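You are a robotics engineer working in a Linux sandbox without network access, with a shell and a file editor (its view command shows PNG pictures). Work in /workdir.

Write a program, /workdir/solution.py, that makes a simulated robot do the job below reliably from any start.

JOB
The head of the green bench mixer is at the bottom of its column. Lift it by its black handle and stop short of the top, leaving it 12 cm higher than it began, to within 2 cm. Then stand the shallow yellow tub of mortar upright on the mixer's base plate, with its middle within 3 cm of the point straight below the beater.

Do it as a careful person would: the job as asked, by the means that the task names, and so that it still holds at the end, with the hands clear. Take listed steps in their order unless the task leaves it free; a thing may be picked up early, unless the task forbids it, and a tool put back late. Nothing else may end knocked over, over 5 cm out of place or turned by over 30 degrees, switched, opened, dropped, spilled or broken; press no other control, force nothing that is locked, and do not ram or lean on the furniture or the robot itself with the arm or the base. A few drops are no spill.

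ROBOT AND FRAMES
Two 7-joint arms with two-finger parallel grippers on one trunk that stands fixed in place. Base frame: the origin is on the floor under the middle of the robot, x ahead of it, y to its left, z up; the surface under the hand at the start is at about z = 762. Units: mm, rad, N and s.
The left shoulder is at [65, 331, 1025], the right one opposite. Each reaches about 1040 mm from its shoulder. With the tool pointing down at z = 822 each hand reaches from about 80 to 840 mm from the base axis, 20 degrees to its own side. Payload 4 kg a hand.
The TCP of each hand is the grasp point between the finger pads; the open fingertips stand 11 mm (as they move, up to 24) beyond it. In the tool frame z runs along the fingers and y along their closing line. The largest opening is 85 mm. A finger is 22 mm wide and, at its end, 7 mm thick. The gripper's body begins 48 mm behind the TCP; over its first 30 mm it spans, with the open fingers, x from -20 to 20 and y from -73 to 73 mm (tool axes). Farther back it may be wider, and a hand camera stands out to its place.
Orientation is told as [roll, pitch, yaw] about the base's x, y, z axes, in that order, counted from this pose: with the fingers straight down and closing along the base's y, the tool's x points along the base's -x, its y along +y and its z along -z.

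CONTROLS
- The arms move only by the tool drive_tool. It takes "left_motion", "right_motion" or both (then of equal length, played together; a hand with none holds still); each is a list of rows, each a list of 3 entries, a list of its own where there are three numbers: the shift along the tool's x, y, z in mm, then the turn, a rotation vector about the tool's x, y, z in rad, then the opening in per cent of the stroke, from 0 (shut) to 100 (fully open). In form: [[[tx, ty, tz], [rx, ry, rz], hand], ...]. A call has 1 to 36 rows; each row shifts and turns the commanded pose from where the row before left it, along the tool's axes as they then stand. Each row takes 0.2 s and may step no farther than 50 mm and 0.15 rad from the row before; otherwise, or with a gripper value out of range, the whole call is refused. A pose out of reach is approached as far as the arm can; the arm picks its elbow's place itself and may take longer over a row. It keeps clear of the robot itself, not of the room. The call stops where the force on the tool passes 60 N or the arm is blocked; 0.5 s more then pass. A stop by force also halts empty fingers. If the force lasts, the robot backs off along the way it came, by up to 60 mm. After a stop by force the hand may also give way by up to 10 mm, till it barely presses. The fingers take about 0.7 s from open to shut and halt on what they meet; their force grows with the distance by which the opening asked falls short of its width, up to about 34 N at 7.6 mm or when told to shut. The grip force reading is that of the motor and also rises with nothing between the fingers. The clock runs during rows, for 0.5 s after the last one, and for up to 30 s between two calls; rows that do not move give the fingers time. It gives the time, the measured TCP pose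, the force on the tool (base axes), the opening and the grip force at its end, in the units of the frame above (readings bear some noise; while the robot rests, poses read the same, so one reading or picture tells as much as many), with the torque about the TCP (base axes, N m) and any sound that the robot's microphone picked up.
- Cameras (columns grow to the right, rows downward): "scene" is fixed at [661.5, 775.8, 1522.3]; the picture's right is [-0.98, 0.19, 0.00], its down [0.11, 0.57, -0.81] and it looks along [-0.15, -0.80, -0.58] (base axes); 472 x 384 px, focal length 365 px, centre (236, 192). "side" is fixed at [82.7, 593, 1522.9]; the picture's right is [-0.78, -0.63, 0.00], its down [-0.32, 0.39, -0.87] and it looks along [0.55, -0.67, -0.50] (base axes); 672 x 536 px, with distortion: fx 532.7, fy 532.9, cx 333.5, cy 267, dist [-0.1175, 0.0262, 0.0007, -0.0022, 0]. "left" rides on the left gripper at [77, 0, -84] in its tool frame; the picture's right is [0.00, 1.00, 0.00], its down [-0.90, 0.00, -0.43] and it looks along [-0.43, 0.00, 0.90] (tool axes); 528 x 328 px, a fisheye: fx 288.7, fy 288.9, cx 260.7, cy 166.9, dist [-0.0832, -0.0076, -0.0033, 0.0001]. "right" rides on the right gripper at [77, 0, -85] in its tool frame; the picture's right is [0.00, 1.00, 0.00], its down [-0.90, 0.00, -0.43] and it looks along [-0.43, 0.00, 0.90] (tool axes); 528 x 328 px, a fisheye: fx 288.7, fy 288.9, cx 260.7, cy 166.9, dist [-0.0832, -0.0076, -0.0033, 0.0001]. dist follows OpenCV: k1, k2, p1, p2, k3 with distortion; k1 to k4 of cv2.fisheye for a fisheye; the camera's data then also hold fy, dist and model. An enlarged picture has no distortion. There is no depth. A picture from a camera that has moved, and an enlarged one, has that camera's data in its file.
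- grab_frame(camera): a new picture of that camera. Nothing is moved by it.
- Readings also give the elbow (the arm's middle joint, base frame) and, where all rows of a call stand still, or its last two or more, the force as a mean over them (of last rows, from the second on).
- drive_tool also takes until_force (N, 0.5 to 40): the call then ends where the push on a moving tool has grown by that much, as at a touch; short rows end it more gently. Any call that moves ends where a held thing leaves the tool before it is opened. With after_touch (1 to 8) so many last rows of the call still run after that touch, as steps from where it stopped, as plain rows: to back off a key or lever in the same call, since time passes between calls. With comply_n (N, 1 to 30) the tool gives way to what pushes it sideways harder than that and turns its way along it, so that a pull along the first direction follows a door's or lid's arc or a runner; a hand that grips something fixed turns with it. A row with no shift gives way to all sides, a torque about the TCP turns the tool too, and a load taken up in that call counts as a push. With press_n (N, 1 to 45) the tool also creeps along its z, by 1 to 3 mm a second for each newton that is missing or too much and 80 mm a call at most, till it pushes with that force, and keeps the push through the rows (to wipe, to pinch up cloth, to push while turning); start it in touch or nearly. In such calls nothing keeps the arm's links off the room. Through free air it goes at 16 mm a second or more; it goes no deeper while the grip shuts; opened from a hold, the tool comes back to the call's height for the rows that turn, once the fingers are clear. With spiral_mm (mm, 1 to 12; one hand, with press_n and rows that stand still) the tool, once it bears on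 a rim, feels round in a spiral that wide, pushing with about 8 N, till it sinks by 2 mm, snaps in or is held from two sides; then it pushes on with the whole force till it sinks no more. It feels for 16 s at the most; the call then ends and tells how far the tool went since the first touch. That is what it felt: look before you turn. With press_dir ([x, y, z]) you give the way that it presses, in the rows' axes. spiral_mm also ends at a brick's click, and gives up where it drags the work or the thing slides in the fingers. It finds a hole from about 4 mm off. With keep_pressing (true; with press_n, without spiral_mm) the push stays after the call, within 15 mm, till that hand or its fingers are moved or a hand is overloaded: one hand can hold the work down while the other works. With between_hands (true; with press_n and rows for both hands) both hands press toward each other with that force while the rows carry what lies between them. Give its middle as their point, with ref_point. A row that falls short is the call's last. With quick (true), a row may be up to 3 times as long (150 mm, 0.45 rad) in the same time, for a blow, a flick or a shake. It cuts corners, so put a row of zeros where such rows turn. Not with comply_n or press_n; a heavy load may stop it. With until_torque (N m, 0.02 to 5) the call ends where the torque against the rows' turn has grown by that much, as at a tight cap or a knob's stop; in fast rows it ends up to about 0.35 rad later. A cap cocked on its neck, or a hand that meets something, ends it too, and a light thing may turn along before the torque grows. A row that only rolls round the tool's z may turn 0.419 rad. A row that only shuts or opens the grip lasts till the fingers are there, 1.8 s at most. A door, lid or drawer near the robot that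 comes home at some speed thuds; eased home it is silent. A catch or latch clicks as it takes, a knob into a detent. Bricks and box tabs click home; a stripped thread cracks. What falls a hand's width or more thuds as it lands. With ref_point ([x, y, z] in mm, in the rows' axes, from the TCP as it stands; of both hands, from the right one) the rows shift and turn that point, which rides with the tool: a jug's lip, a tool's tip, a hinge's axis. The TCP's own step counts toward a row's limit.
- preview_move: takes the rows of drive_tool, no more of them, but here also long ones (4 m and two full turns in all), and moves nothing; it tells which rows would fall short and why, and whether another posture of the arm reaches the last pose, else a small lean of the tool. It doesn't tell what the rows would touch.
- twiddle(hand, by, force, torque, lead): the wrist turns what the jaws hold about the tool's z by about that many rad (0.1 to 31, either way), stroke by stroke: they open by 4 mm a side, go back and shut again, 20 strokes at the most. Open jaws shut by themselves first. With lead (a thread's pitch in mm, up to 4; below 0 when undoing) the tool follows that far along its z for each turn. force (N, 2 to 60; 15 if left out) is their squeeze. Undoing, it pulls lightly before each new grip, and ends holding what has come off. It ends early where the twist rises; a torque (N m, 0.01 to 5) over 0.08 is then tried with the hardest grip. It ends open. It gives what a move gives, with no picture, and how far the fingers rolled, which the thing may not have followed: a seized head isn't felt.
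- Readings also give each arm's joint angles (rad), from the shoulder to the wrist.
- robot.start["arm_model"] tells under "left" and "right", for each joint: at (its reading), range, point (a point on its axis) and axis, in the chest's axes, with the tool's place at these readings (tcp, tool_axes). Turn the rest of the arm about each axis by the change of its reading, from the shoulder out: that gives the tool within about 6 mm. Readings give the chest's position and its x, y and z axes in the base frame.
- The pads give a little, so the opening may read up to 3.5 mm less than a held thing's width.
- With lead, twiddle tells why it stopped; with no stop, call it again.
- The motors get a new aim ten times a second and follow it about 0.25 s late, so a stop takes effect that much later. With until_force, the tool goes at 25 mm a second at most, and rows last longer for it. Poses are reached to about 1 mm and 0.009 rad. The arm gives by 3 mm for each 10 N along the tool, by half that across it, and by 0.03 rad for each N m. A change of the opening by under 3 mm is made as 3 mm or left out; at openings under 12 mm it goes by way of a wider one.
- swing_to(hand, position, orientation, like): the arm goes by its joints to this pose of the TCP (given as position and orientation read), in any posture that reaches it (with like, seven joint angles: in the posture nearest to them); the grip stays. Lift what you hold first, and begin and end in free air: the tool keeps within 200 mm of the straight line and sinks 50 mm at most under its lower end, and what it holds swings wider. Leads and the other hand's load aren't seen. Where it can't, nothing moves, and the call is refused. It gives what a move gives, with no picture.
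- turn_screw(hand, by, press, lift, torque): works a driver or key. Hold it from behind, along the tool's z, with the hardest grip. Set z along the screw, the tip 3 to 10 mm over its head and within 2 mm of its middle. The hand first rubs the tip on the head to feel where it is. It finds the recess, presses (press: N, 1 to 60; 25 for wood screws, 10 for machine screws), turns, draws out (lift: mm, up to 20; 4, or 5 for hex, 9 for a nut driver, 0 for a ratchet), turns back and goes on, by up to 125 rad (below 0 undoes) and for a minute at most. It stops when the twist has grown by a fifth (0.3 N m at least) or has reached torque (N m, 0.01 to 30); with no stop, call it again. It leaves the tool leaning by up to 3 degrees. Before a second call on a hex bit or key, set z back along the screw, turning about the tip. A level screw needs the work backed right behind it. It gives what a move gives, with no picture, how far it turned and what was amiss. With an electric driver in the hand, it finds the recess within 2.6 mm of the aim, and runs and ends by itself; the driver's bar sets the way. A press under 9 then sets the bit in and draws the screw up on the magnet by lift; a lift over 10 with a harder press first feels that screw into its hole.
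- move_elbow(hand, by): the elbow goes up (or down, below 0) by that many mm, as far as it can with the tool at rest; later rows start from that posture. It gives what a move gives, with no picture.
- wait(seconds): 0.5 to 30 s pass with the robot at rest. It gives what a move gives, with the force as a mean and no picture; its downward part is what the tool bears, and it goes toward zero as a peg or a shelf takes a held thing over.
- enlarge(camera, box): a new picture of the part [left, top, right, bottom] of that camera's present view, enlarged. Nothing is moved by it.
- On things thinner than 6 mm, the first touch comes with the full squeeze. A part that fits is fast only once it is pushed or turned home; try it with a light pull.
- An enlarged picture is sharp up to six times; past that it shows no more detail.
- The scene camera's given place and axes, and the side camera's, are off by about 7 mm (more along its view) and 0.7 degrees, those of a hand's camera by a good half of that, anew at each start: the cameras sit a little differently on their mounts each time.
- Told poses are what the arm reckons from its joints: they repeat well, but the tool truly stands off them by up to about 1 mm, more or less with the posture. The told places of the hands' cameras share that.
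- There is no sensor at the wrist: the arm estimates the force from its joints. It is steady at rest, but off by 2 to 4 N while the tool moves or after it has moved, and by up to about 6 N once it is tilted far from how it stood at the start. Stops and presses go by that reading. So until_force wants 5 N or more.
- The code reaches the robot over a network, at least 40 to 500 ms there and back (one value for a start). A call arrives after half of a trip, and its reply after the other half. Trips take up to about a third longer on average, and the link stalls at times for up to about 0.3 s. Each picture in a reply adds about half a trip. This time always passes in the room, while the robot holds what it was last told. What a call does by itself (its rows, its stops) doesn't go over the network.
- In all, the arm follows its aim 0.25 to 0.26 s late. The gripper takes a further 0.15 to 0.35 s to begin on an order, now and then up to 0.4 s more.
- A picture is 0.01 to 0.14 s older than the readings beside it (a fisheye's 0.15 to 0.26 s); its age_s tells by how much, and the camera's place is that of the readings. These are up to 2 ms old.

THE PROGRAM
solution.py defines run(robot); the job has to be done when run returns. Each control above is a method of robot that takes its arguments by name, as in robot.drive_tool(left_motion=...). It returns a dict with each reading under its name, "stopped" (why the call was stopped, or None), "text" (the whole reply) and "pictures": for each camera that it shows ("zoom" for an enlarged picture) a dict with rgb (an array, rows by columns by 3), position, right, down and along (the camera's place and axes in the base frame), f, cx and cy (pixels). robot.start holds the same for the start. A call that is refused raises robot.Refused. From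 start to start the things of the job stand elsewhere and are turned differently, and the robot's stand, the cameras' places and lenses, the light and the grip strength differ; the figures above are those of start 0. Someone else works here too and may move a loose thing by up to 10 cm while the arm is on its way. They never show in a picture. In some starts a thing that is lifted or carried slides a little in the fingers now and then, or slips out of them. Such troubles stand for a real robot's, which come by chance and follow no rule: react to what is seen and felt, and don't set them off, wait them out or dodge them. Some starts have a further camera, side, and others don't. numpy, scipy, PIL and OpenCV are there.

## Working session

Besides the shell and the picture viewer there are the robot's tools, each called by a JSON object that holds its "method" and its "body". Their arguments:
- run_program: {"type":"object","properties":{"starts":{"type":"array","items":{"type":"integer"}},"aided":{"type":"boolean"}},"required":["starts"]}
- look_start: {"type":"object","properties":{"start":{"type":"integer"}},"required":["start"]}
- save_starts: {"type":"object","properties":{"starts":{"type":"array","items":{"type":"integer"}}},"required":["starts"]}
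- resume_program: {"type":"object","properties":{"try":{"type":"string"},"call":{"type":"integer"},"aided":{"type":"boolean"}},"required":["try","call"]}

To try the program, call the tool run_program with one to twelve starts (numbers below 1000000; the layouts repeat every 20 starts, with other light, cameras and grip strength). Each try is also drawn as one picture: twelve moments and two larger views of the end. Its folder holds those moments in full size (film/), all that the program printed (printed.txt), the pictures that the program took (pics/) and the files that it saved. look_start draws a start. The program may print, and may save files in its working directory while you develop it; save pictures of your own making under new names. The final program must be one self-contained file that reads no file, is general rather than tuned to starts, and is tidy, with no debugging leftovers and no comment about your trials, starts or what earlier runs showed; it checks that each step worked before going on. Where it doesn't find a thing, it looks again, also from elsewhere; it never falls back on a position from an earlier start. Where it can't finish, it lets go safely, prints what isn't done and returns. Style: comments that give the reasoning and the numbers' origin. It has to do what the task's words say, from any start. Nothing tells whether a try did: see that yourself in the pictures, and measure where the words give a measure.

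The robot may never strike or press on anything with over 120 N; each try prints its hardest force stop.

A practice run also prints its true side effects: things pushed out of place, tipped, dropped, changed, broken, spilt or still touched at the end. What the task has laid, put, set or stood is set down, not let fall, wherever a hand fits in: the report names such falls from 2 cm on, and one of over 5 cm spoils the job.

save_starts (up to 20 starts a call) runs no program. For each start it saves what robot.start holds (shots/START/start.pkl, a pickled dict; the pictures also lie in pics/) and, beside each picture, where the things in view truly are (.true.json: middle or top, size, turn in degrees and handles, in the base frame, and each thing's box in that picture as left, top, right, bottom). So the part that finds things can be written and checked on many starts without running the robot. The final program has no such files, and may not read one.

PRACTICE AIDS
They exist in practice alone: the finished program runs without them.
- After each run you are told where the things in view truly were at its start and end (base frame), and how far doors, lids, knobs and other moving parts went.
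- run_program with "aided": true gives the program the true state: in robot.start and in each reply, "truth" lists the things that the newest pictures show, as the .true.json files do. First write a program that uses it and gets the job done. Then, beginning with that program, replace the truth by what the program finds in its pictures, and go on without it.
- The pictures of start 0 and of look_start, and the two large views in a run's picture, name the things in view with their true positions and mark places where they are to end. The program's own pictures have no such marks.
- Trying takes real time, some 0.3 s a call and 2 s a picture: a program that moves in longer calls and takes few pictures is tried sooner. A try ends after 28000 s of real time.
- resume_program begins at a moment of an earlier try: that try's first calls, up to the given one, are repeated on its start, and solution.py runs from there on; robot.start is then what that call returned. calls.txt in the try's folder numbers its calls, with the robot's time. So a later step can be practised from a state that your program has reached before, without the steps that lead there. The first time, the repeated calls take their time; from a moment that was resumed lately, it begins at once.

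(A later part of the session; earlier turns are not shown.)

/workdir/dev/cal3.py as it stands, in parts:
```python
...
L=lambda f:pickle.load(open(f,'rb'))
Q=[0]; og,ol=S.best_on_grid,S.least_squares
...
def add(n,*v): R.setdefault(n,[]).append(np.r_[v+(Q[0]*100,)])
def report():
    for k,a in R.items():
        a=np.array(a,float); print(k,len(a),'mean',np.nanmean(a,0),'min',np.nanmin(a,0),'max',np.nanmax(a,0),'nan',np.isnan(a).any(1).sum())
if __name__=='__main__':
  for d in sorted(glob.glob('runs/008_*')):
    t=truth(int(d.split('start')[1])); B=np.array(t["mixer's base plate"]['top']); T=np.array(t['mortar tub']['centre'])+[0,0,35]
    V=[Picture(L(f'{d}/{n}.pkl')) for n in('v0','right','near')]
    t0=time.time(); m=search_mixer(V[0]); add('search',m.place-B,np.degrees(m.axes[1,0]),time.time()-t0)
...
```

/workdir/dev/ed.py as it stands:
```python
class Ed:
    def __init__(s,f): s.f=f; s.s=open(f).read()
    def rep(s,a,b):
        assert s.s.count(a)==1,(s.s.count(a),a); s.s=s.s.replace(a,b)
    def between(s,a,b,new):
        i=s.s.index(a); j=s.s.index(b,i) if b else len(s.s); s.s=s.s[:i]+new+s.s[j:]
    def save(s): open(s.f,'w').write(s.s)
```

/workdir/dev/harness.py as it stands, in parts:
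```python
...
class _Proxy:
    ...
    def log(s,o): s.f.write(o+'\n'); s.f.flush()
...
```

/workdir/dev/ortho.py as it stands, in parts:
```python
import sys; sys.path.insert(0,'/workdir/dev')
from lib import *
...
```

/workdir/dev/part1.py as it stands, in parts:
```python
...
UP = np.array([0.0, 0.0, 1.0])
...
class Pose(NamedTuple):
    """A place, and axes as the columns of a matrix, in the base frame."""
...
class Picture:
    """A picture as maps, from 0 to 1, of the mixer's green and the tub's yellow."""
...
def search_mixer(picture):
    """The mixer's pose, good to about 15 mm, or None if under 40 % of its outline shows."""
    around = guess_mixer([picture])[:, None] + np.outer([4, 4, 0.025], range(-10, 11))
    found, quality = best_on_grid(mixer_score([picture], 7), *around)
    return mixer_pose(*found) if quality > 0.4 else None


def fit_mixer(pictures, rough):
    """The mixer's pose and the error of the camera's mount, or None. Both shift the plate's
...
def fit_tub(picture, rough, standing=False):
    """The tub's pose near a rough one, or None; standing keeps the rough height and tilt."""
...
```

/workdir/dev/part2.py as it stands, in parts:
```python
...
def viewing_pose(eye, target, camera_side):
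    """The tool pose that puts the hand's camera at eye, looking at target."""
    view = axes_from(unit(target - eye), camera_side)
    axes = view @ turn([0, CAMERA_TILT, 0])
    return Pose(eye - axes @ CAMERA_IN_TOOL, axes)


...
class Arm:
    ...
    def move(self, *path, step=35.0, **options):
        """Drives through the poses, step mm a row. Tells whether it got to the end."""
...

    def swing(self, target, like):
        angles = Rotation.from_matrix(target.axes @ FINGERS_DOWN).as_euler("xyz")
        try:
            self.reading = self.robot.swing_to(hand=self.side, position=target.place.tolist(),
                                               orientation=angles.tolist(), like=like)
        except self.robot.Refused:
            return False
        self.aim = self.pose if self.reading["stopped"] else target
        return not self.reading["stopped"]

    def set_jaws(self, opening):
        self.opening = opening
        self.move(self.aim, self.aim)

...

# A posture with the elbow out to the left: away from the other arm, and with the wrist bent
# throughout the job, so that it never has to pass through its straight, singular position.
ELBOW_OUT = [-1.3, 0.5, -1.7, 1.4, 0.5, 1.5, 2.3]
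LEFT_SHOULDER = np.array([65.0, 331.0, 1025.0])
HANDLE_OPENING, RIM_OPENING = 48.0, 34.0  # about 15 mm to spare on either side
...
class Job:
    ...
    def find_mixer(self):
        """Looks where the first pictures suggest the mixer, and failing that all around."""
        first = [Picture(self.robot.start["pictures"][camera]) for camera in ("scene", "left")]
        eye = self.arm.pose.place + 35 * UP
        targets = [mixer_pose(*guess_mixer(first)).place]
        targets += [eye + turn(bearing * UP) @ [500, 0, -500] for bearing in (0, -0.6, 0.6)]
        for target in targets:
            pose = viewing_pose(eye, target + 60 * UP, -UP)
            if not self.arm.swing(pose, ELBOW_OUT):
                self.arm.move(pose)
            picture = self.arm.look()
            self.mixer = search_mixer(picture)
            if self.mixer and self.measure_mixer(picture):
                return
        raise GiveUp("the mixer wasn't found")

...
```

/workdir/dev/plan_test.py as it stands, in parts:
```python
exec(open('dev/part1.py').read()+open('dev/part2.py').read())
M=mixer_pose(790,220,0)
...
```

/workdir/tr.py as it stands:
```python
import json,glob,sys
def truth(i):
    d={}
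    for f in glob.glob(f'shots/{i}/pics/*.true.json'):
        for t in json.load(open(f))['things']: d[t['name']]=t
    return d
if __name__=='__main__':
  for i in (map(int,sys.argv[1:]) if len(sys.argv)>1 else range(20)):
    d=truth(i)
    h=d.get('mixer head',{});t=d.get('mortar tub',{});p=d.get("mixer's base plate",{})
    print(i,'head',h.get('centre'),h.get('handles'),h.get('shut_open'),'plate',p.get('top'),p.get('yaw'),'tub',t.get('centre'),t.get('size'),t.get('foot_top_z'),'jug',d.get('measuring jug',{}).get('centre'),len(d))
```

View /workdir/tmp/g.png

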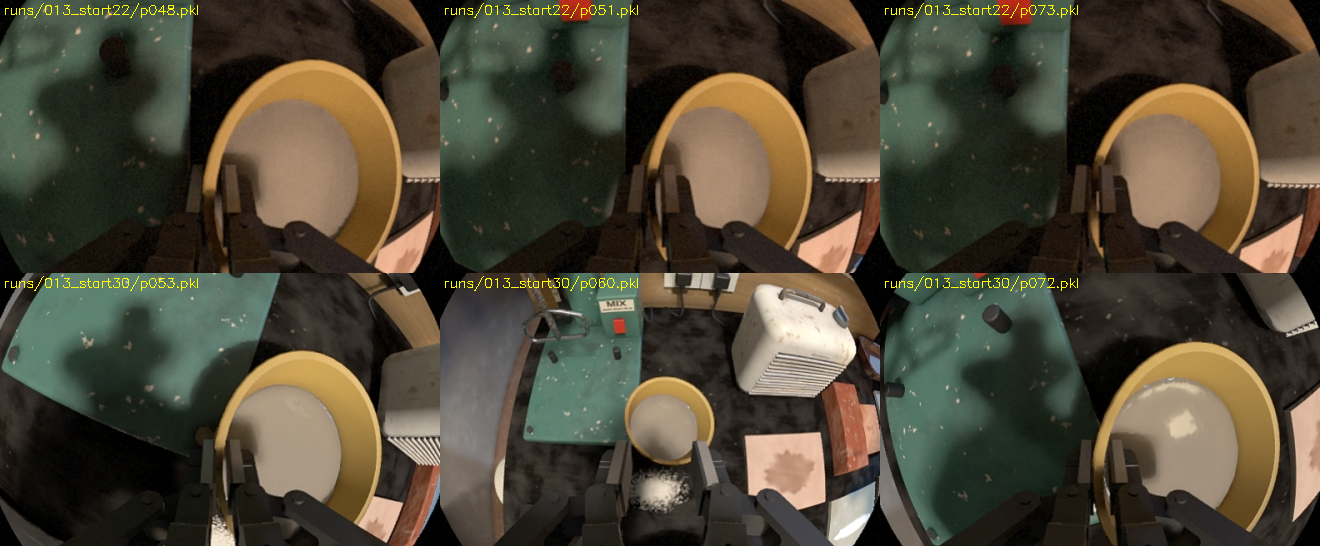

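```bash
cd /workdir && cat > dev/slides.py <<'E'
import re,glob,sys,numpy as np
for r in sys.argv[1:]:
  for f in sorted(glob.glob(f'runs/{r}_*/log.txt')):
    o=f[5:-8]+':'; z=None; L=open(f).read().split('\n')
    for i,l in enumerate(L):
        m=re.search(r' p=\[.*?,.*?,(.*?)\].*gap=(\S+)',l)
        if m: z=float(m[1])
        if 'set_jaws<grip_tub' in l: o+=f' [gap {m[2]}]'; d0=None
        if 'look<carry_tub' in l:
            m=re.search(r'fit_tub \[(.*)\]',L[i+1])
            if not m: o+=' None'; continue
            d=z-float(m[1].split()[2])
            if d0 is None: d0=d
            else: o+=f' {d-d0:.0f}'
        if 'stopped' in l: o+=' STOP('+l.split()[2]+')'
        if 'fall short' in l or 'out of reach' in l: o+=' SHORT('+l.split()[2]+')'
    print(o)
E
python3 dev/slides.py 012 013; python3 - <<'E'
import sys; sys.path.insert(0,'/workdir/dev')
from ed import Ed
e=Ed('dev/part2.py')
e.between('    def swing(','    def set_jaws','')
e.between('# A posture with the elbow','LEFT_SHOULDER =','')
e.rep('''            pose = viewing_pose(eye, target + 60 * UP, -UP)
            if not self.arm.swing(pose, ELBOW_OUT):
                self.arm.move(pose)
''','''            self.arm.move(viewing_pose(eye, target + 60 * UP, -UP))
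''')
e.save()
E
cat dev/part1.py dev/part2.py dev/harness.py > solution.py
```

```text
012_start11: [gap 8.8] 4 1 0 1 -0
012_start12:
012_start13: [gap 6.3] 2 0 -1 -1 2
012_start15: [gap 6.8] 7 2 6 9 10
012_start16:
012_start17:
012_start19: [gap 7.2] 32 [gap 6.0] 3 3 3 2 1
012_start4:
012_start5: [gap 8.8] 29 [gap 8.0] 6 4 2 2 3
012_start7: [gap 6.3] 6 1 0 -0 -1 -1
012_start8: [gap 7.2] 4 2 0 0 0
012_start9: [gap 7.6] 3 -1 -1 -2 -2
013_start12: [gap 8.9] 8 5 5 9 8 8
013_start16: [gap 8.7] 4 2 0 1 1
013_start17: [gap 8.7] 7 2 1 0 1 1
013_start20: [gap 8.4] 9 4 4 4 4
013_start21: [gap 8.4] 6 2 2 1 2 1
013_start22: [gap 8.0] 26 [gap 8.4] 32 [gap 6.8] 4 2 1 0 1 0
013_start26: [gap 8.0] 5 2 2 1 2
013_start30: [gap 6.4] 4 STOP(ease<carry_tub) 12 STOP(ease<carry_tub) [gap 8.3] -7 -12 -12 -13 -12
013_start34: [gap 8.9] 5 1 1 0 1 0
013_start38: [gap 8.1] 6 2 0 0 0
013_start4: [gap 8.1] 8 2 1 0 1
013_start43: [gap 7.7] 7 3 1 1 2
```

{"method": "run_program", "body": {"starts": [22,30,44,45,46,47,48,49,50,51,54,63], "aided": true}}

```text
start 22: the program ran to its end; ended at 124 s after 78 calls; force stops 0; side effects: none; picture: runs/014_start22/film.png
truly, at the start (base frame, mm): mixer head middle [895.0, 220.0, 1061.0], slid to 0.0 (shut 0.0, open 170.0); mortar tub middle [811.0, 23.0, 797.0], turned 161.0 degrees; mixer's base plate top [840.0, 220.0, 784.0], turned -90.0 degrees; measuring jug middle [430.0, -180.0, 834.0], turned -70.0 degrees
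truly, at the end (base frame, mm): mixer head middle [895.0, 220.0, 1181.0], slid to 120.2 (shut 0.0, open 170.0); mortar tub middle [838.0, 218.0, 819.0], turned -169.0 degrees; mixer's base plate top [840.0, 220.0, 784.0], turned -90.0 degrees; beater middle [840.0, 220.0, 1041.0], turned to 0.0 degrees (shut 0.0, open 360.0); bench scale middle [470.0, 250.0, 771.0], turned -90.0 degrees
truly, parts that move: mixer head slides from 0 (shut) to 170 (open) mm: 0 at the start, 0 to 120.2 on the way, 120.2 at the end; beater turns from 0 (shut) to 360 (open) degrees: 0 at the start, 0 to 0 on the way, 0 at the end; bench scale tare button slides from 0 (shut) to 2 (open) mm: -0 at the start, -0 to -0 on the way, -0 at the end; mixer switch turns from -8 (shut) to 8 (open) degrees: -8 at the start, -8 to -8 on the way, -8 at the end; sanding drawer slides from 0 (shut) to 330 (open) mm: 0 at the start, 0 to 0 on the way, 0 at the end; dial turns from 0 (shut) to 355 (open) degrees: 0 at the start, 0 to 0 on the way, 0 at the end; fan heater heat dial turns from 0 (shut) to 120 (open) degrees: 0 at the start, 0 to 0 on the way, 0 at the end
Done: the head is 120 mm up, and the tub stands 5 mm from the point below the beater.

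start 30: the program ran to its end; ended at 133 s after 74 calls; force stops 0; side effects: none; picture: runs/014_start30/film.png
truly, at the start (base frame, mm): mixer head middle [795.0, 271.0, 1061.0], slid to 0.0 (shut 0.0, open 170.0); mortar tub middle [617.0, 66.0, 797.0], turned -165.0 degrees; mixer's base plate top [740.0, 270.0, 784.0], turned -90.0 degrees; patched panel middle [360.0, -397.0, 769.0], turned -90.0 degrees; measuring jug middle [330.0, -130.0, 834.0], turned -70.0 degrees; brick middle [625.0, -345.0, 794.0], turned 0.0 degrees; fan heater heat dial middle [770.0, -215.0, 996.0], turned to 0.0 degrees (shut 0.0, open 120.0); skimmed sample panel middle [545.0, -150.0, 769.0], turned -90.0 degrees
truly, at the end (base frame, mm): mixer head middle [795.0, 271.0, 1180.0], slid to 118.8 (shut 0.0, open 170.0); mortar tub middle [735.0, 270.0, 819.0], turned -153.0 degrees; mixer's base plate top [740.0, 270.0, 784.0], turned -90.0 degrees; beater middle [740.0, 270.0, 1040.0], turned to 0.0 degrees (shut 0.0, open 360.0); patched panel middle [360.0, -397.0, 769.0], turned -90.0 degrees; measuring jug middle [330.0, -130.0, 834.0], turned -70.0 degrees; brick middle [625.0, -345.0, 794.0], turned 0.0 degrees; fan heater heat dial middle [770.0, -215.0, 996.0], turned to 0.0 degrees (shut 0.0, open 120.0); skimmed sample panel middle [545.0, -150.0, 769.0], turned -90.0 degrees; bench scale middle [370.0, 300.0, 771.0], turned -90.0 degrees
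truly, parts that move: mixer head slides from 0 (shut) to 170 (open) mm: 0 at the start, 0 to 118.8 on the way, 118.8 at the end; fan heater heat dial turns from 0 (shut) to 120 (open) degrees: 0 at the start, 0 to 0 on the way, 0 at the end; beater turns from 0 (shut) to 360 (open) degrees: 0 at the start, 0 to 0 on the way, 0 at the end; bench scale tare button slides from 0 (shut) to 2 (open) mm: -0 at the start, -0 to -0 on the way, -0 at the end; mixer switch turns from -8 (shut) to 8 (open) degrees: -8 at the start, -8 to -8 on the way, -8 at the end; dial turns from 0 (shut) to 355 (open) degrees: 0 at the start, 0 to 0 on the way, 0 at the end
Done: the head is 119 mm up, and the tub stands 7 mm from the point below the beater.

start 44: the program ran to its end; ended at 88 s after 74 calls; force stops 0; side effects: none; picture: runs/014_start44/film.png
truly, at the start (base frame, mm): mixer head middle [845.0, 221.0, 1061.0], slid to 0.0 (shut 0.0, open 170.0); mortar tub middle [683.0, 31.0, 797.0], turned 94.0 degrees; mixer's base plate top [790.0, 220.0, 784.0], turned -90.0 degrees; measuring jug middle [380.0, -180.0, 834.0], turned -70.0 degrees; patched panel middle [410.0, -447.0, 769.0], turned -90.0 degrees; skimmed sample panel middle [595.0, -200.0, 769.0], turned -90.0 degrees
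truly, at the end (base frame, mm): mixer head middle [845.0, 221.0, 1182.0], slid to 120.4 (shut 0.0, open 170.0); mortar tub middle [783.0, 220.0, 819.0], turned 122.0 degrees; mixer's base plate top [790.0, 220.0, 784.0], turned -90.0 degrees; beater middle [790.0, 220.0, 1041.0], turned to 0.0 degrees (shut 0.0, open 360.0); measuring jug middle [380.0, -180.0, 834.0], turned -70.0 degrees; patched panel middle [410.0, -447.0, 769.0], turned -90.0 degrees; skimmed sample panel middle [595.0, -200.0, 769.0], turned -90.0 degrees; bench scale middle [420.0, 250.0, 771.0], turned -90.0 degrees
truly, parts that move: mixer head slides from 0 (shut) to 170 (open) mm: 0 at the start, 0 to 120.4 on the way, 120.4 at the end; beater turns from 0 (shut) to 360 (open) degrees: 0 at the start, 0 to 0 on the way, 0 at the end; bench scale tare button slides from 0 (shut) to 2 (open) mm: -0 at the start, -0 to -0 on the way, -0 at the end; mixer switch turns from -8 (shut) to 8 (open) degrees: -8 at the start, -8 to -8 on the way, -8 at the end; sanding drawer slides from 0 (shut) to 330 (open) mm: 0 at the start, 0 to 0 on the way, 0 at the end; dial turns from 0 (shut) to 355 (open) degrees: 0 at the start, 0 to 0 on the way, 0 at the end; fan heater heat dial turns from 0 (shut) to 120 (open) degrees: 0 at the start, 0 to 0 on the way, 0 at the end
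Done: the head is 120 mm up, and the tub stands 10 mm from the point below the beater.

start 45: the program ran to its end; ended at 118 s after 74 calls; force stops 0; side effects: none; picture: runs/014_start45/film.png
truly, at the start (base frame, mm): mixer head middle [895.0, 220.0, 1061.0], slid to 0.0 (shut 0.0, open 170.0); mortar tub middle [714.0, 25.0, 797.0], turned 107.0 degrees; mixer's base plate top [840.0, 220.0, 784.0], turned -90.0 degrees; measuring jug middle [430.0, -180.0, 834.0], turned -70.0 degrees
truly, at the end (base frame, mm): mixer head middle [895.0, 220.0, 1180.0], slid to 119.1 (shut 0.0, open 170.0); mortar tub middle [836.0, 218.0, 819.0], turned 117.0 degrees; mixer's base plate top [840.0, 220.0, 784.0], turned -90.0 degrees; beater middle [840.0, 220.0, 1040.0], turned to 0.0 degrees (shut 0.0, open 360.0); bench scale middle [470.0, 250.0, 771.0], turned -90.0 degrees
truly, parts that move: mixer head slides from 0 (shut) to 170 (open) mm: 0 at the start, 0 to 119.1 on the way, 119.1 at the end; beater turns from 0 (shut) to 360 (open) degrees: 0 at the start, 0 to 0 on the way, 0 at the end; bench scale tare button slides from 0 (shut) to 2 (open) mm: -0 at the start, -0 to -0 on the way, -0 at the end; mixer switch turns from -8 (shut) to 8 (open) degrees: -8 at the start, -8 to -8 on the way, -8 at the end; sanding drawer slides from 0 (shut) to 330 (open) mm: 0 at the start, 0 to 0 on the way, 0 at the end; dial turns from 0 (shut) to 355 (open) degrees: 0 at the start, 0 to 0 on the way, 0 at the end; fan heater heat dial turns from 0 (shut) to 120 (open) degrees: 0 at the start, 0 to 0 on the way, 0 at the end
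Done: the head is 119 mm up, and the tub stands 5 mm from the point below the beater.

start 46: the program ran to its end; ended at 112 s after 73 calls; force stops 0; side effects: none; picture: runs/014_start46/film.png
truly, at the start (base frame, mm): mixer head middle [895.0, 271.0, 1061.0], slid to 0.0 (shut 0.0, open 170.0); mortar tub middle [625.0, 122.0, 797.0], turned 4.0 degrees; mixer's base plate top [840.0, 270.0, 784.0], turned -90.0 degrees; measuring jug middle [430.0, -130.0, 834.0], turned -70.0 degrees; patched panel middle [460.0, -397.0, 769.0], turned -90.0 degrees
truly, at the end (base frame, mm): mixer head middle [895.0, 271.0, 1181.0], slid to 120.2 (shut 0.0, open 170.0); mortar tub middle [837.0, 267.0, 819.0], turned 33.0 degrees; mixer's base plate top [840.0, 270.0, 784.0], turned -90.0 degrees; beater middle [840.0, 270.0, 1041.0], turned to 0.0 degrees (shut 0.0, open 360.0); measuring jug middle [430.0, -130.0, 834.0], turned -70.0 degrees; patched panel middle [460.0, -397.0, 769.0], turned -90.0 degrees; bench scale middle [470.0, 300.0, 771.0], turned -90.0 degrees
truly, parts that move: mixer head slides from 0 (shut) to 170 (open) mm: 0 at the start, 0 to 120.2 on the way, 120.2 at the end; beater turns from 0 (shut) to 360 (open) degrees: 0 at the start, 0 to 0 on the way, 0 at the end; bench scale tare button slides from 0 (shut) to 2 (open) mm: -0 at the start, -0 to -0 on the way, -0 at the end; mixer switch turns from -8 (shut) to 8 (open) degrees: -8 at the start, -8 to -8 on the way, -8 at the end; sanding drawer slides from 0 (shut) to 330 (open) mm: 0 at the start, 0 to 0 on the way, 0 at the end; dial turns from 0 (shut) to 355 (open) degrees: 0 at the start, 0 to 0 on the way, 0 at the end
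Done: the head is 120 mm up, and the tub stands 5 mm from the point below the beater.

start 47: the program ran to its end; ended at 30 s after 22 calls; force stops 0; side effects: none; picture: runs/014_start47/film.png
truly, at the start (base frame, mm): mixer head middle [895.0, 220.0, 1061.0], slid to 0.0 (shut 0.0, open 170.0); mortar tub middle [667.0, 23.0, 797.0], turned 128.0 degrees; mixer's base plate top [840.0, 220.0, 784.0], turned -90.0 degrees; measuring jug middle [430.0, -180.0, 834.0], turned -70.0 degrees
truly, at the end (base frame, mm): mixer head middle [895.0, 220.0, 1061.0], slid to 0.0 (shut 0.0, open 170.0); mortar tub middle [667.0, 23.0, 797.0], turned 128.0 degrees; mixer's base plate top [840.0, 220.0, 784.0], turned -90.0 degrees; beater middle [840.0, 220.0, 921.0], turned to 0.0 degrees (shut 0.0, open 360.0); bench scale middle [470.0, 250.0, 771.0], turned -90.0 degrees; mixing pail middle [450.0, 30.0, 822.0], turned -90.0 degrees; bench scale tare button middle [384.0, 195.0, 781.0], slid to -0.0 (shut 0.0, open 2.0); mixer switch middle [933.0, 141.0, 837.0], turned to -8.0 degrees (shut -8.0, open 8.0); sanding drawer middle [532.0, 7.0, 633.0], slid to 0.0 (shut 0.0, open 330.0)
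truly, parts that move: mixer head slides from 0 (shut) to 170 (open) mm: 0 at the start, 0 to 0 on the way, 0 at the end; beater turns from 0 (shut) to 360 (open) degrees: 0 at the start, 0 to 0 on the way, 0 at the end; bench scale tare button slides from 0 (shut) to 2 (open) mm: -0 at the start, -0 to -0 on the way, -0 at the end; mixer switch turns from -8 (shut) to 8 (open) degrees: -8 at the start, -8 to -8 on the way, -8 at the end; sanding drawer slides from 0 (shut) to 330 (open) mm: 0 at the start, 0 to 0 on the way, 0 at the end
Not done: raising the head and placing the tub (the mixer's handle can't be reached).

start 48: the program ran to its end; ended at 142 s after 94 calls; force stops 0; side effects: none; picture: runs/014_start48/film.png
truly, at the start (base frame, mm): mixer head middle [845.0, 221.0, 1061.0], slid to 0.0 (shut 0.0, open 170.0); mortar tub middle [646.0, 34.0, 797.0], turned 90.0 degrees; mixer's base plate top [790.0, 220.0, 784.0], turned -90.0 degrees; measuring jug middle [380.0, -180.0, 834.0], turned -70.0 degrees; patched panel middle [410.0, -447.0, 769.0], turned -90.0 degrees; skimmed sample panel middle [595.0, -200.0, 769.0], turned -90.0 degrees
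truly, at the end (base frame, mm): mixer head middle [845.0, 221.0, 1181.0], slid to 119.5 (shut 0.0, open 170.0); mortar tub middle [787.0, 220.0, 819.0], turned 106.0 degrees; mixer's base plate top [790.0, 220.0, 784.0], turned -90.0 degrees; beater middle [790.0, 220.0, 1041.0], turned to 0.0 degrees (shut 0.0, open 360.0); measuring jug middle [380.0, -180.0, 834.0], turned -70.0 degrees; patched panel middle [410.0, -447.0, 769.0], turned -90.0 degrees; skimmed sample panel middle [595.0, -200.0, 769.0], turned -90.0 degrees; bench scale middle [420.0, 250.0, 771.0], turned -90.0 degrees
truly, parts that move: mixer head slides from 0 (shut) to 170 (open) mm: 0 at the start, 0 to 119.5 on the way, 119.5 at the end; beater turns from 0 (shut) to 360 (open) degrees: 0 at the start, 0 to 0 on the way, 0 at the end; bench scale tare button slides from 0 (shut) to 2 (open) mm: -0 at the start, -0 to -0 on the way, -0 at the end; mixer switch turns from -8 (shut) to 8 (open) degrees: -8 at the start, -8 to -8 on the way, -8 at the end; sanding drawer slides from 0 (shut) to 330 (open) mm: 0 at the start, 0 to 0 on the way, 0 at the end; dial turns from 0 (shut) to 355 (open) degrees: 0 at the start, 0 to 0 on the way, 0 at the end; fan heater heat dial turns from 0 (shut) to 120 (open) degrees: 0 at the start, 0 to 0 on the way, 0 at the end
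Done: the head is 120 mm up, and the tub stands 6 mm from the point below the beater.

start 49: the program ran to its end; ended at 98 s after 74 calls; force stops 0; side effects: none; picture: runs/014_start49/film.png
truly, at the start (base frame, mm): mixer head middle [845.0, 221.0, 1061.0], slid to 0.0 (shut 0.0, open 170.0); mortar tub middle [725.0, 20.0, 797.0], turned 158.0 degrees; mixer's base plate top [790.0, 220.0, 784.0], turned -90.0 degrees; measuring jug middle [380.0, -180.0, 834.0], turned -70.0 degrees; patched panel middle [410.0, -447.0, 769.0], turned -90.0 degrees; skimmed sample panel middle [595.0, -200.0, 769.0], turned -90.0 degrees
truly, at the end (base frame, mm): mixer head middle [845.0, 221.0, 1181.0], slid to 120.3 (shut 0.0, open 170.0); mortar tub middle [785.0, 219.0, 819.0], turned -172.0 degrees; mixer's base plate top [790.0, 220.0, 784.0], turned -90.0 degrees; beater middle [790.0, 220.0, 1041.0], turned to 0.0 degrees (shut 0.0, open 360.0); measuring jug middle [380.0, -180.0, 834.0], turned -70.0 degrees; patched panel middle [410.0, -447.0, 769.0], turned -90.0 degrees; bench scale middle [420.0, 250.0, 771.0], turned -90.0 degrees; skimmed sample panel middle [595.0, -200.0, 769.0], turned -90.0 degrees
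truly, parts that move: mixer head slides from 0 (shut) to 170 (open) mm: 0 at the start, 0 to 120.3 on the way, 120.3 at the end; beater turns from 0 (shut) to 360 (open) degrees: 0 at the start, 0 to 0 on the way, 0 at the end; bench scale tare button slides from 0 (shut) to 2 (open) mm: -0 at the start, -0 to -0 on the way, -0 at the end; mixer switch turns from -8 (shut) to 8 (open) degrees: -8 at the start, -8 to -8 on the way, -8 at the end; sanding drawer slides from 0 (shut) to 330 (open) mm: 0 at the start, 0 to 0 on the way, 0 at the end; dial turns from 0 (shut) to 355 (open) degrees: 0 at the start, 0 to 0 on the way, 0 at the end; fan heater heat dial turns from 0 (shut) to 120 (open) degrees: 0 at the start, 0 to 0 on the way, 0 at the end
Done: the head is 120 mm up, and the tub stands 7 mm from the point below the beater.

start 50: the program ran to its end; ended at 107 s after 73 calls; force stops 0; side effects: none; picture: runs/014_start50/film.png
truly, at the start (base frame, mm): mixer head middle [795.0, 271.0, 1061.0], slid to 0.0 (shut 0.0, open 170.0); mortar tub middle [617.0, 66.0, 797.0], turned -165.0 degrees; mixer's base plate top [740.0, 270.0, 784.0], turned -90.0 degrees; patched panel middle [360.0, -397.0, 769.0], turned -90.0 degrees; measuring jug middle [330.0, -130.0, 834.0], turned -70.0 degrees; brick middle [625.0, -345.0, 794.0], turned 0.0 degrees; fan heater heat dial middle [770.0, -215.0, 996.0], turned to 0.0 degrees (shut 0.0, open 120.0); skimmed sample panel middle [545.0, -150.0, 769.0], turned -90.0 degrees
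truly, at the end (base frame, mm): mixer head middle [795.0, 271.0, 1180.0], slid to 119.0 (shut 0.0, open 170.0); mortar tub middle [735.0, 270.0, 819.0], turned -156.0 degrees; mixer's base plate top [740.0, 270.0, 784.0], turned -90.0 degrees; beater middle [740.0, 270.0, 1040.0], turned to 0.0 degrees (shut 0.0, open 360.0); patched panel middle [360.0, -397.0, 769.0], turned -90.0 degrees; measuring jug middle [330.0, -130.0, 834.0], turned -70.0 degrees; brick middle [625.0, -345.0, 794.0], turned 0.0 degrees; fan heater heat dial middle [770.0, -215.0, 996.0], turned to 0.0 degrees (shut 0.0, open 120.0); skimmed sample panel middle [545.0, -150.0, 769.0], turned -90.0 degrees; bench scale middle [370.0, 300.0, 771.0], turned -90.0 degrees
truly, parts that move: mixer head slides from 0 (shut) to 170 (open) mm: 0 at the start, 0 to 119 on the way, 119 at the end; fan heater heat dial turns from 0 (shut) to 120 (open) degrees: 0 at the start, 0 to 0 on the way, 0 at the end; beater turns from 0 (shut) to 360 (open) degrees: 0 at the start, 0 to 0 on the way, 0 at the end; bench scale tare button slides from 0 (shut) to 2 (open) mm: -0 at the start, -0 to -0 on the way, -0 at the end; mixer switch turns from -8 (shut) to 8 (open) degrees: -8 at the start, -8 to -8 on the way, -8 at the end; sanding drawer slides from 0 (shut) to 330 (open) mm: 0 at the start, 0 to 0 on the way, 0 at the end; dial turns from 0 (shut) to 355 (open) degrees: 0 at the start, 0 to 0 on the way, 0 at the end
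Done: the head is 119 mm up, and the tub stands 7 mm from the point below the beater.

start 51: the program ran to its end; ended at 104 s after 74 calls; force stops 0; side effects: none; picture: runs/014_start51/film.png
truly, at the start (base frame, mm): mixer head middle [845.0, 220.0, 1061.0], slid to 0.0 (shut 0.0, open 170.0); mortar tub middle [662.0, 29.0, 797.0], turned -147.0 degrees; mixer's base plate top [790.0, 220.0, 784.0], turned -90.0 degrees; measuring jug middle [380.0, -180.0, 834.0], turned -70.0 degrees
truly, at the end (base frame, mm): mixer head middle [845.0, 220.0, 1180.0], slid to 118.4 (shut 0.0, open 170.0); mortar tub middle [791.0, 217.0, 819.0], turned -128.0 degrees; mixer's base plate top [790.0, 220.0, 784.0], turned -90.0 degrees; beater middle [790.0, 220.0, 1040.0], turned to 0.0 degrees (shut 0.0, open 360.0); bench scale middle [420.0, 250.0, 771.0], turned -90.0 degrees
truly, parts that move: mixer head slides from 0 (shut) to 170 (open) mm: 0 at the start, 0 to 118.4 on the way, 118.4 at the end; beater turns from 0 (shut) to 360 (open) degrees: 0 at the start, 0 to 0 on the way, 0 at the end; bench scale tare button slides from 0 (shut) to 2 (open) mm: -0 at the start, -0 to -0 on the way, -0 at the end; mixer switch turns from -8 (shut) to 8 (open) degrees: -8 at the start, -8 to -8 on the way, -8 at the end; sanding drawer slides from 0 (shut) to 330 (open) mm: 0 at the start, 0 to 0 on the way, 0 at the end; dial turns from 0 (shut) to 355 (open) degrees: 0 at the start, 0 to 0 on the way, 0 at the end; fan heater heat dial turns from 0 (shut) to 120 (open) degrees: 0 at the start, 0 to 0 on the way, 0 at the end
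Done: the head is 118 mm up, and the tub stands 2 mm from the point below the beater.

start 54: the program ran to its end; ended at 145 s after 99 calls; force stops 0; side effects: none; picture: runs/014_start54/film.png
truly, at the start (base frame, mm): mixer head middle [795.0, 221.0, 1061.0], slid to 0.0 (shut 0.0, open 170.0); mortar tub middle [575.0, 13.0, 797.0], turned -177.0 degrees; mixer's base plate top [740.0, 220.0, 784.0], turned -90.0 degrees; measuring jug middle [330.0, -180.0, 834.0], turned -70.0 degrees; patched panel middle [360.0, -447.0, 769.0], turned -90.0 degrees; skimmed sample panel middle [545.0, -200.0, 769.0], turned -90.0 degrees; brick middle [625.0, -395.0, 794.0], turned 0.0 degrees; fan heater heat dial middle [770.0, -265.0, 996.0], turned to 0.0 degrees (shut 0.0, open 120.0)
truly, at the end (base frame, mm): mixer head middle [795.0, 221.0, 1181.0], slid to 120.1 (shut 0.0, open 170.0); mortar tub middle [737.0, 221.0, 819.0], turned -129.0 degrees; mixer's base plate top [740.0, 220.0, 784.0], turned -90.0 degrees; beater middle [740.0, 220.0, 1041.0], turned to 0.0 degrees (shut 0.0, open 360.0); measuring jug middle [330.0, -180.0, 834.0], turned -70.0 degrees; patched panel middle [360.0, -447.0, 769.0], turned -90.0 degrees; skimmed sample panel middle [545.0, -200.0, 769.0], turned -90.0 degrees; brick middle [625.0, -395.0, 794.0], turned 0.0 degrees; fan heater heat dial middle [770.0, -265.0, 996.0], turned to 0.0 degrees (shut 0.0, open 120.0); bench scale middle [370.0, 250.0, 771.0], turned -90.0 degrees
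truly, parts that move: mixer head slides from 0 (shut) to 170 (open) mm: 0 at the start, 0 to 120.1 on the way, 120.1 at the end; fan heater heat dial turns from 0 (shut) to 120 (open) degrees: 0 at the start, 0 to 0 on the way, 0 at the end; beater turns from 0 (shut) to 360 (open) degrees: 0 at the start, 0 to 0 on the way, 0 at the end; bench scale tare button slides from 0 (shut) to 2 (open) mm: -0 at the start, -0 to -0 on the way, -0 at the end; mixer switch turns from -8 (shut) to 8 (open) degrees: -8 at the start, -8 to -8 on the way, -8 at the end; dial turns from 0 (shut) to 355 (open) degrees: 0 at the start, 0 to 0 on the way, 0 at the end
Done: the head is 120 mm up, and the tub stands 5 mm from the point below the beater.

start 63: the program ran to its end; ended at 111 s after 74 calls; force stops 0; side effects: none; picture: runs/014_start63/film.png
truly, at the start (base frame, mm): mixer head middle [795.0, 220.0, 1061.0], slid to 0.0 (shut 0.0, open 170.0); mortar tub middle [651.0, 36.0, 797.0], turned 94.0 degrees; mixer's base plate top [740.0, 220.0, 784.0], turned -90.0 degrees; measuring jug middle [330.0, -180.0, 834.0], turned -70.0 degrees
truly, at the end (base frame, mm): mixer head middle [795.0, 220.0, 1180.0], slid to 118.7 (shut 0.0, open 170.0); mortar tub middle [736.0, 218.0, 819.0], turned 123.0 degrees; mixer's base plate top [740.0, 220.0, 784.0], turned -90.0 degrees; beater middle [740.0, 220.0, 1040.0], turned to 0.0 degrees (shut 0.0, open 360.0); bench scale middle [370.0, 250.0, 771.0], turned -90.0 degrees
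truly, parts that move: mixer head slides from 0 (shut) to 170 (open) mm: 0 at the start, 0 to 118.7 on the way, 118.7 at the end; beater turns from 0 (shut) to 360 (open) degrees: 0 at the start, 0 to 0 on the way, 0 at the end; bench scale tare button slides from 0 (shut) to 2 (open) mm: -0 at the start, -0 to -0 on the way, -0 at the end; mixer switch turns from -8 (shut) to 8 (open) degrees: -8 at the start, -8 to -8 on the way, -8 at the end; dial turns from 0 (shut) to 355 (open) degrees: 0 at the start, 0 to 0 on the way, 0 at the end; fan heater heat dial turns from 0 (shut) to 120 (open) degrees: 0 at the start, 0 to 0 on the way, 0 at the end
Done: the head is 119 mm up, and the tub stands 4 mm from the point below the beater.
```

```bash
cd /workdir && sed 's/ F=[^ ]*//; s/TRUE.*//' runs/014_start47/log.txt | cut -c1-330; python3 dev/slides.py 014; grep -h "travel<look_at_head" runs/014_*/log.txt | grep -o "q=.*" | awk 'NR%2==1' | tr '\n' ' '
```

```text
1 drive clear_right_arm t=3.5 p=[299.6,228.3,1264.9] gap=85.1 q=[1.9,-0.3,1.0,1.2,0.3,2.0,2.4] 
2 drive find_mixer t=5.8 p=[404.4,227.6,1256.5] gap=85.1 q=[1.8,-0.3,0.8,1.4,0.6,1.7,2.3] 
4 grab_ look<find_mixer HEAD 0.0 
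     search_mixer [837. 225. 784.] tilt 0.0 yaw 0.0 Q0.94
6 drive travel<measure_mixer<find_mixer t=12.5 p=[624.0,258.3,1135.1] gap=85.1 q=[2.2,-0.6,1.9,1.4,0.2,1.1,1.5] 
8 grab_ look<measure_mixer<find_mixer HEAD 0.0 
10 drive travel<measure_mixer<find_mixer t=20.2 p=[635.1,224.9,1011.5] gap=85.1 q=[3.1,-0.3,2.7,2.1,-1.2,-0.4,1.0] 
12 grab_ look<measure_mixer<find_mixer HEAD 0.0 
     mount [-4.8 -0.6 -0.2] [-0.19 -0.03  0.  ]
     fit_mixer [841.5 219.6 784. ] tilt 0.0 yaw -0.2 Q1.00
13 previ reaches<travel<look_at_head<raise_head left hand would fall short: row 1 (row 1: joint 7 at its end (1 is at the shoulder); short by 14.0 mm and 0.244 rad; another posture of the arm reaches the last pose)
14 previ reaches<travel<look_at_head<raise_head left hand would fall short: row 2 (row 2: joint 7 at its end (1 is at the shoulder); short by 14.0 mm and 0.209 rad; another posture of the arm reaches the last pose)
15 previ reaches<travel<look_at_head<raise_head left hand would fall short: row 1, 2 (row 1: joint 7 at its end (1 is at the shoulder); short by 7.0 mm and 0.14 rad; another posture of the arm reaches the last pose)
16 previ reaches<travel<look_at_head<raise_head left hand would fall short: row 2, 3 (row 2: joint 7 at its end (1 is at the shoulder); short by 6.0 mm and 0.14 rad; another posture of the arm reaches the last pose)
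18 grab_ look<look_at_head<raise_head HEAD 0.0 
     fit_head_height -2.0 Q0.47
19 previ reaches<travel<raise_head left hand would fall short: row 1 (row 1: joint 7 at its end (1 is at the shoulder); short by 13.0 mm and 0.192 rad; another posture of the arm reaches the last pose)
20 previ reaches<travel<raise_head left hand would fall short: row 2 (row 2: joint 7 at its end (1 is at the shoulder); short by 13.0 mm and 0.157 rad; another posture of the arm reaches the last pose)
21 previ reaches<travel<raise_head left hand would fall short: row 1, 2 (row 1: joint 7 at its end (1 is at the shoulder); short by 2.0 mm and 0.07 rad; another posture of the arm reaches the last pose)
22 previ reaches<travel<raise_head left hand would fall short: row 2, 3 (row 2: joint 7 at its end (1 is at the shoulder); short by 2.0 mm and 0.07 rad; another posture of the arm reaches the last pose)
014_start22: [gap 8.4] 5 2 2 1 1 1
014_start30: SHORT(reaches<travel<look_at_head<raise_head) [gap 6.7] 5 1 1 -0 1
014_start44: [gap 7.9] 8 2 1 2 2
014_start45: [gap 8.8] 4 1 -0 -0 0
014_start46: [gap 7.7] 5 2 0 1 0
014_start47: SHORT(reaches<travel<look_at_head<raise_head) SHORT(reaches<travel<look_at_head<raise_head) SHORT(reaches<travel<look_at_head<raise_head) SHORT(reaches<travel<look_at_head<raise_head) SHORT(reaches<travel<raise_head) SHORT(reaches<travel<raise_head) SHORT(reaches<travel<raise_head) SHORT(reaches<travel<raise_head)
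014_start48: [gap 8.1] STOP(ease<carry_tub) 38 [gap 6.4] 4 7 9 8 8
014_start49: [gap 7.6] 4 1 -0 -0 1
014_start50: [gap 6.7] 6 1 -0 1 0
014_start51: [gap 6.0] 4 -0 -0 -0 0
014_start54: [gap 8.7] 34 [gap 7.3] 8 2 2 1 2 2
014_start63: [gap 7.9] 6 1 1 1 1
q=[1.1,0.4,1.1,1.8,-0.8,0.4,2.0]  q=[1.6,0.1,1.6,2.1,-0.2,0.2,1.7]  q=[1.4,0.6,1.6,1.9,-1.2,0.6,2.4]  q=[1.2,0.6,1.4,1.8,-1.1,0.5,2.3]  q=[0.9,0.4,1.0,1.8,-0.9,0.3,2.2]  q=[1.3,0.4,1.4,1.9,-0.9,0.4,2.2]  q=[1.4,0.4,1.5,1.9,-1.0,0.4,2.2]  q=[1.6,0.3,1.7,2.1,-1.0,0.3,2.4]  q=[1.3,0.4,1.4,1.9,-0.9,0.3,2.1]  q=[1.6,0.2,1.4,2.0,0.1,0.2,1.2]  q=[1.6,0.2,1.5,2.0,-0.0,0.2,1.3]  
```

```bash
cd /workdir && python3 - <<'E'
import pickle,re,glob,numpy as np
s=pickle.load(open('shots/0/start.pkl','rb')); m=s['arm_model']['left']
print([j['range'] for j in (m['joints'] if 'joints' in m else m)])
for r in('012','013','014'):
    q=np.array([[float(x) for x in m.split(',')] for f in glob.glob(f'runs/{r}_*/log.txt') for m in re.findall(r' q=\[(.*?)\]',open(f).read())]); print(r,q.min(0),q.max(0))
print(np.array([pickle.load(open(f'shots/{i}/start.pkl','rb'))['left_position'] for i in range(40)]).min(0),np.array([pickle.load(open(f'shots/{i}/start.pkl','rb'))['left_position'] for i in range(40)]).max(0))
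E
for k in 30 17; do grep "travel\|swing" runs/013_start$k/log.txt | sed 's/ t=.*q=/ /; s/drive travel<//; s/<[a-z_<]*//' | tr '\n' ' '; echo; done
```

```text
1 swing swing [-1.3,0.4,-2.0,1.3,0.6,1.7,2.7]  5 measure_mixer [-1.3,0.5,-1.5,1.6,0.1,1.0,1.6]  9 measure_mixer [-0.7,0.2,-1.0,2.3,-1.1,-0.5,0.9]  13 look_at_head [1.6,0.1,1.6,2.1,-0.3,0.2,1.8]  17 raise_head [1.0,0.2,1.0,2.0,-0.7,0.1,2.1]  28 look_at_head [2.0,0.2,2.1,1.8,-0.3,0.6,1.8]  33 find_tub [1.9,0.6,1.6,1.9,-0.6,0.6,-0.1]  38 grip_tub [1.3,0.7,1.1,2.0,-1.0,0.4,-0.0]  58 find_tub [1.9,0.5,1.7,2.0,-0.5,0.5,-0.0] OFF3  63 grip_tub [0.8,0.6,0.8,1.7,-0.8,0.6,0.7] OFF4  92 find_tub [0.6,-0.0,0.3,2.3,-1.0,-0.3,0.9]  96 inspect [1.0,-0.4,0.6,2.1,-2.3,-0.4,2.4]  
2 swing swing [-1.2,0.3,-2.1,1.4,0.6,1.7,2.4]  6 measure_mixer [-1.0,0.5,-1.3,1.5,0.1,1.0,1.5]  10 measure_mixer [0.7,0.2,0.4,2.2,-1.0,-0.2,0.7]  14 look_at_head [1.3,0.3,1.2,1.9,-0.6,0.3,1.9]  18 raise_head [1.0,0.4,1.0,1.9,-0.7,0.2,2.0]  30 look_at_head [1.5,0.3,1.5,1.6,-0.3,0.6,1.6]  35 find_tub [1.7,0.9,1.7,1.6,-0.9,0.9,0.0]  40 grip_tub [1.1,0.8,1.1,1.8,-1.4,0.8,0.9]  72 find_tub [1.6,0.6,1.8,2.2,-1.8,0.5,1.4]  76 inspect [1.8,0.5,2.2,2.0,-1.2,0.7,1.1]  Traceback (most recent call last):
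  File "<stdin>", line 3, in <module>
TypeError: string indices must be integers, not 'str'
```

```bash
cd /workdir && python3 - <<'E'
import pickle,re,glob,numpy as np
s=pickle.load(open('shots/0/start.pkl','rb')); m=s['arm_model']['left']
print(m)
for r in('012','013','014'):
    q=np.array([[float(x) for x in m.split(',')] for f in glob.glob(f'runs/{r}_*/log.txt') for m in re.findall(r' q=\[(.*?)\]',open(f).read())]); print(r,q.min(0),q.max(0))
P=np.array([pickle.load(open(f'shots/{i}/start.pkl','rb'))['left_position'] for i in range(40)]); print(P.min(0),P.max(0))
E
```

```text
{'at': [1.46887, -0.08412, 0.92153, 1.1966, 0.074, 1.99509, 2.62358], 'range': [[-3.05433, 3.05433], [-2.19911, 2.19911], [-3.05433, 3.05433], [0.03491, 2.53073], [-3.05433, 3.05433], [-2.04204, 2.04204], [-3.05433, 3.05433]], 'point': [[60.0, 330.0, -128.4], [65.3, 330.5, 0.0], [69.9, 348.8, 209.6], [64.8, 360.9, 419.7], [226.4, 261.3, 505.9], [310.2, 213.3, 549.5], [310.1, 213.3, 382.0]], 'axis': [[0.0, 0.0, -1.0], [0.9948, 0.1018, 0.0], [-0.0086, 0.0836, 0.9965], [0.5206, 0.8512, -0.0669], [0.7916, -0.4518, 0.4114], [0.4955, 0.8686, 0.0005], [0.0, 0.0006, -1.0]], 'slides': [False, False, False, False, False, False, False], 'tcp': [310.1, 213.4, 240.0], 'tool_axes': [[-1.0, 0.0003, 0.0], [0.0003, 1.0, 0.0006], [0.0, 0.0006, -1.0]]}
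012 [-1.3 -0.3 -2.3  1.2 -2.4 -0.3 -0.9] [2.5 1.1 2.5 2.2 0.7 2.  2.7]
013 [-1.3 -0.4 -2.2  1.  -2.3 -0.5 -0.8] [2.9 1.1 2.9 2.3 0.7 2.  2.7]
014 [-0.5 -0.6 -1.1  1.1 -3.1 -0.6 -1.2] [3.1 1.3 3.  2.4 0.7 2.  2.9]
[ 273.7  190.4 1264.2] [ 324.5  331.6 1265.4]
```

```bash
cd /workdir && cat > tmp/c4.py <<'E'
import sys; sys.path.insert(0,'dev')
from cal3 import *
for names in sys.argv[1:]:
  for d in sorted(glob.glob('runs/008_*')):
    t=truth(int(d.split('start')[1])); B=np.array(t["mixer's base plate"]['top']); T=np.array(t['mortar tub']['centre'])+[0,0,35]
    V=[Picture(L(f'{d}/{n}.pkl')) for n in names.split(',')]
    m,e=fit_mixer(V,search_mixer(V[0])); q=Q[0]
    P=Picture(L(f'{d}/stand.pkl'),e); u=fit_tub(P,Pose(T,np.eye(3))); Q[0]=q; add(names,(m.place-B)[:2],u.place-T)
report()
E
python3 tmp/c4.py v0,right,near v0,right v0,right,handle v0,handle v0,down,right v0,right,tub v0,right,far
```

```text
v0,right,near 12 mean [ 0.5 -0.7  0.5  0.3 -0.6 94.8] min [-2.5 -1.9 -1.2 -1.1 -2.  91.7] max [ 2.7  0.4  2.6  2.1  2.3 98.3] nan 0
v0,right 12 mean [ 0.  -0.4 -0.7 -0.1  0.1 64.7] min [-2.2 -1.4 -2.7 -2.4 -1.4 61.7] max [ 1.7  0.9  0.8  2.6  2.3 66.7] nan 0
v0,right,handle 12 mean [ 0.5 -0.4 -0.5  1.  -0.6 96.9] min [-1.5 -1.6 -2.3 -1.2 -1.7 93.3] max [  3.3   0.5   0.9   3.8   0.8 100. ] nan 0
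v0,handle 12 mean [-0.8 -0.7 -0.9  0.3  0.5 64.2] min [-3.5 -2.5 -2.7 -1.7 -1.2 60.8] max [ 0.9  0.5  0.3  3.1  4.  66.7] nan 0
v0,down,right 12 mean [ 0.3 -0.1 -1.   0.5 -0.3 96.7] min [-1.9 -0.5 -2.4 -1.1 -2.3 92.5] max [  2.2   0.6   0.7   1.8   1.8 100. ] nan 0
v0,right,tub 12 mean [-1.   0.5 -4.  -2.3  0.8 95.2] min [-3.  -0.8 -5.7 -4.6 -1.  90.8] max [ 1.1  1.4 -1.6 -0.1  2.5 99.2] nan 0
v0,right,far 12 mean [ 0.4 -0.9  0.8  0.2  0.  96.9] min [-1.6 -1.6 -0.7 -1.4 -2.1 92.5] max [  2.2  -0.3   2.4   1.3   2.2 100. ] nan 0
```

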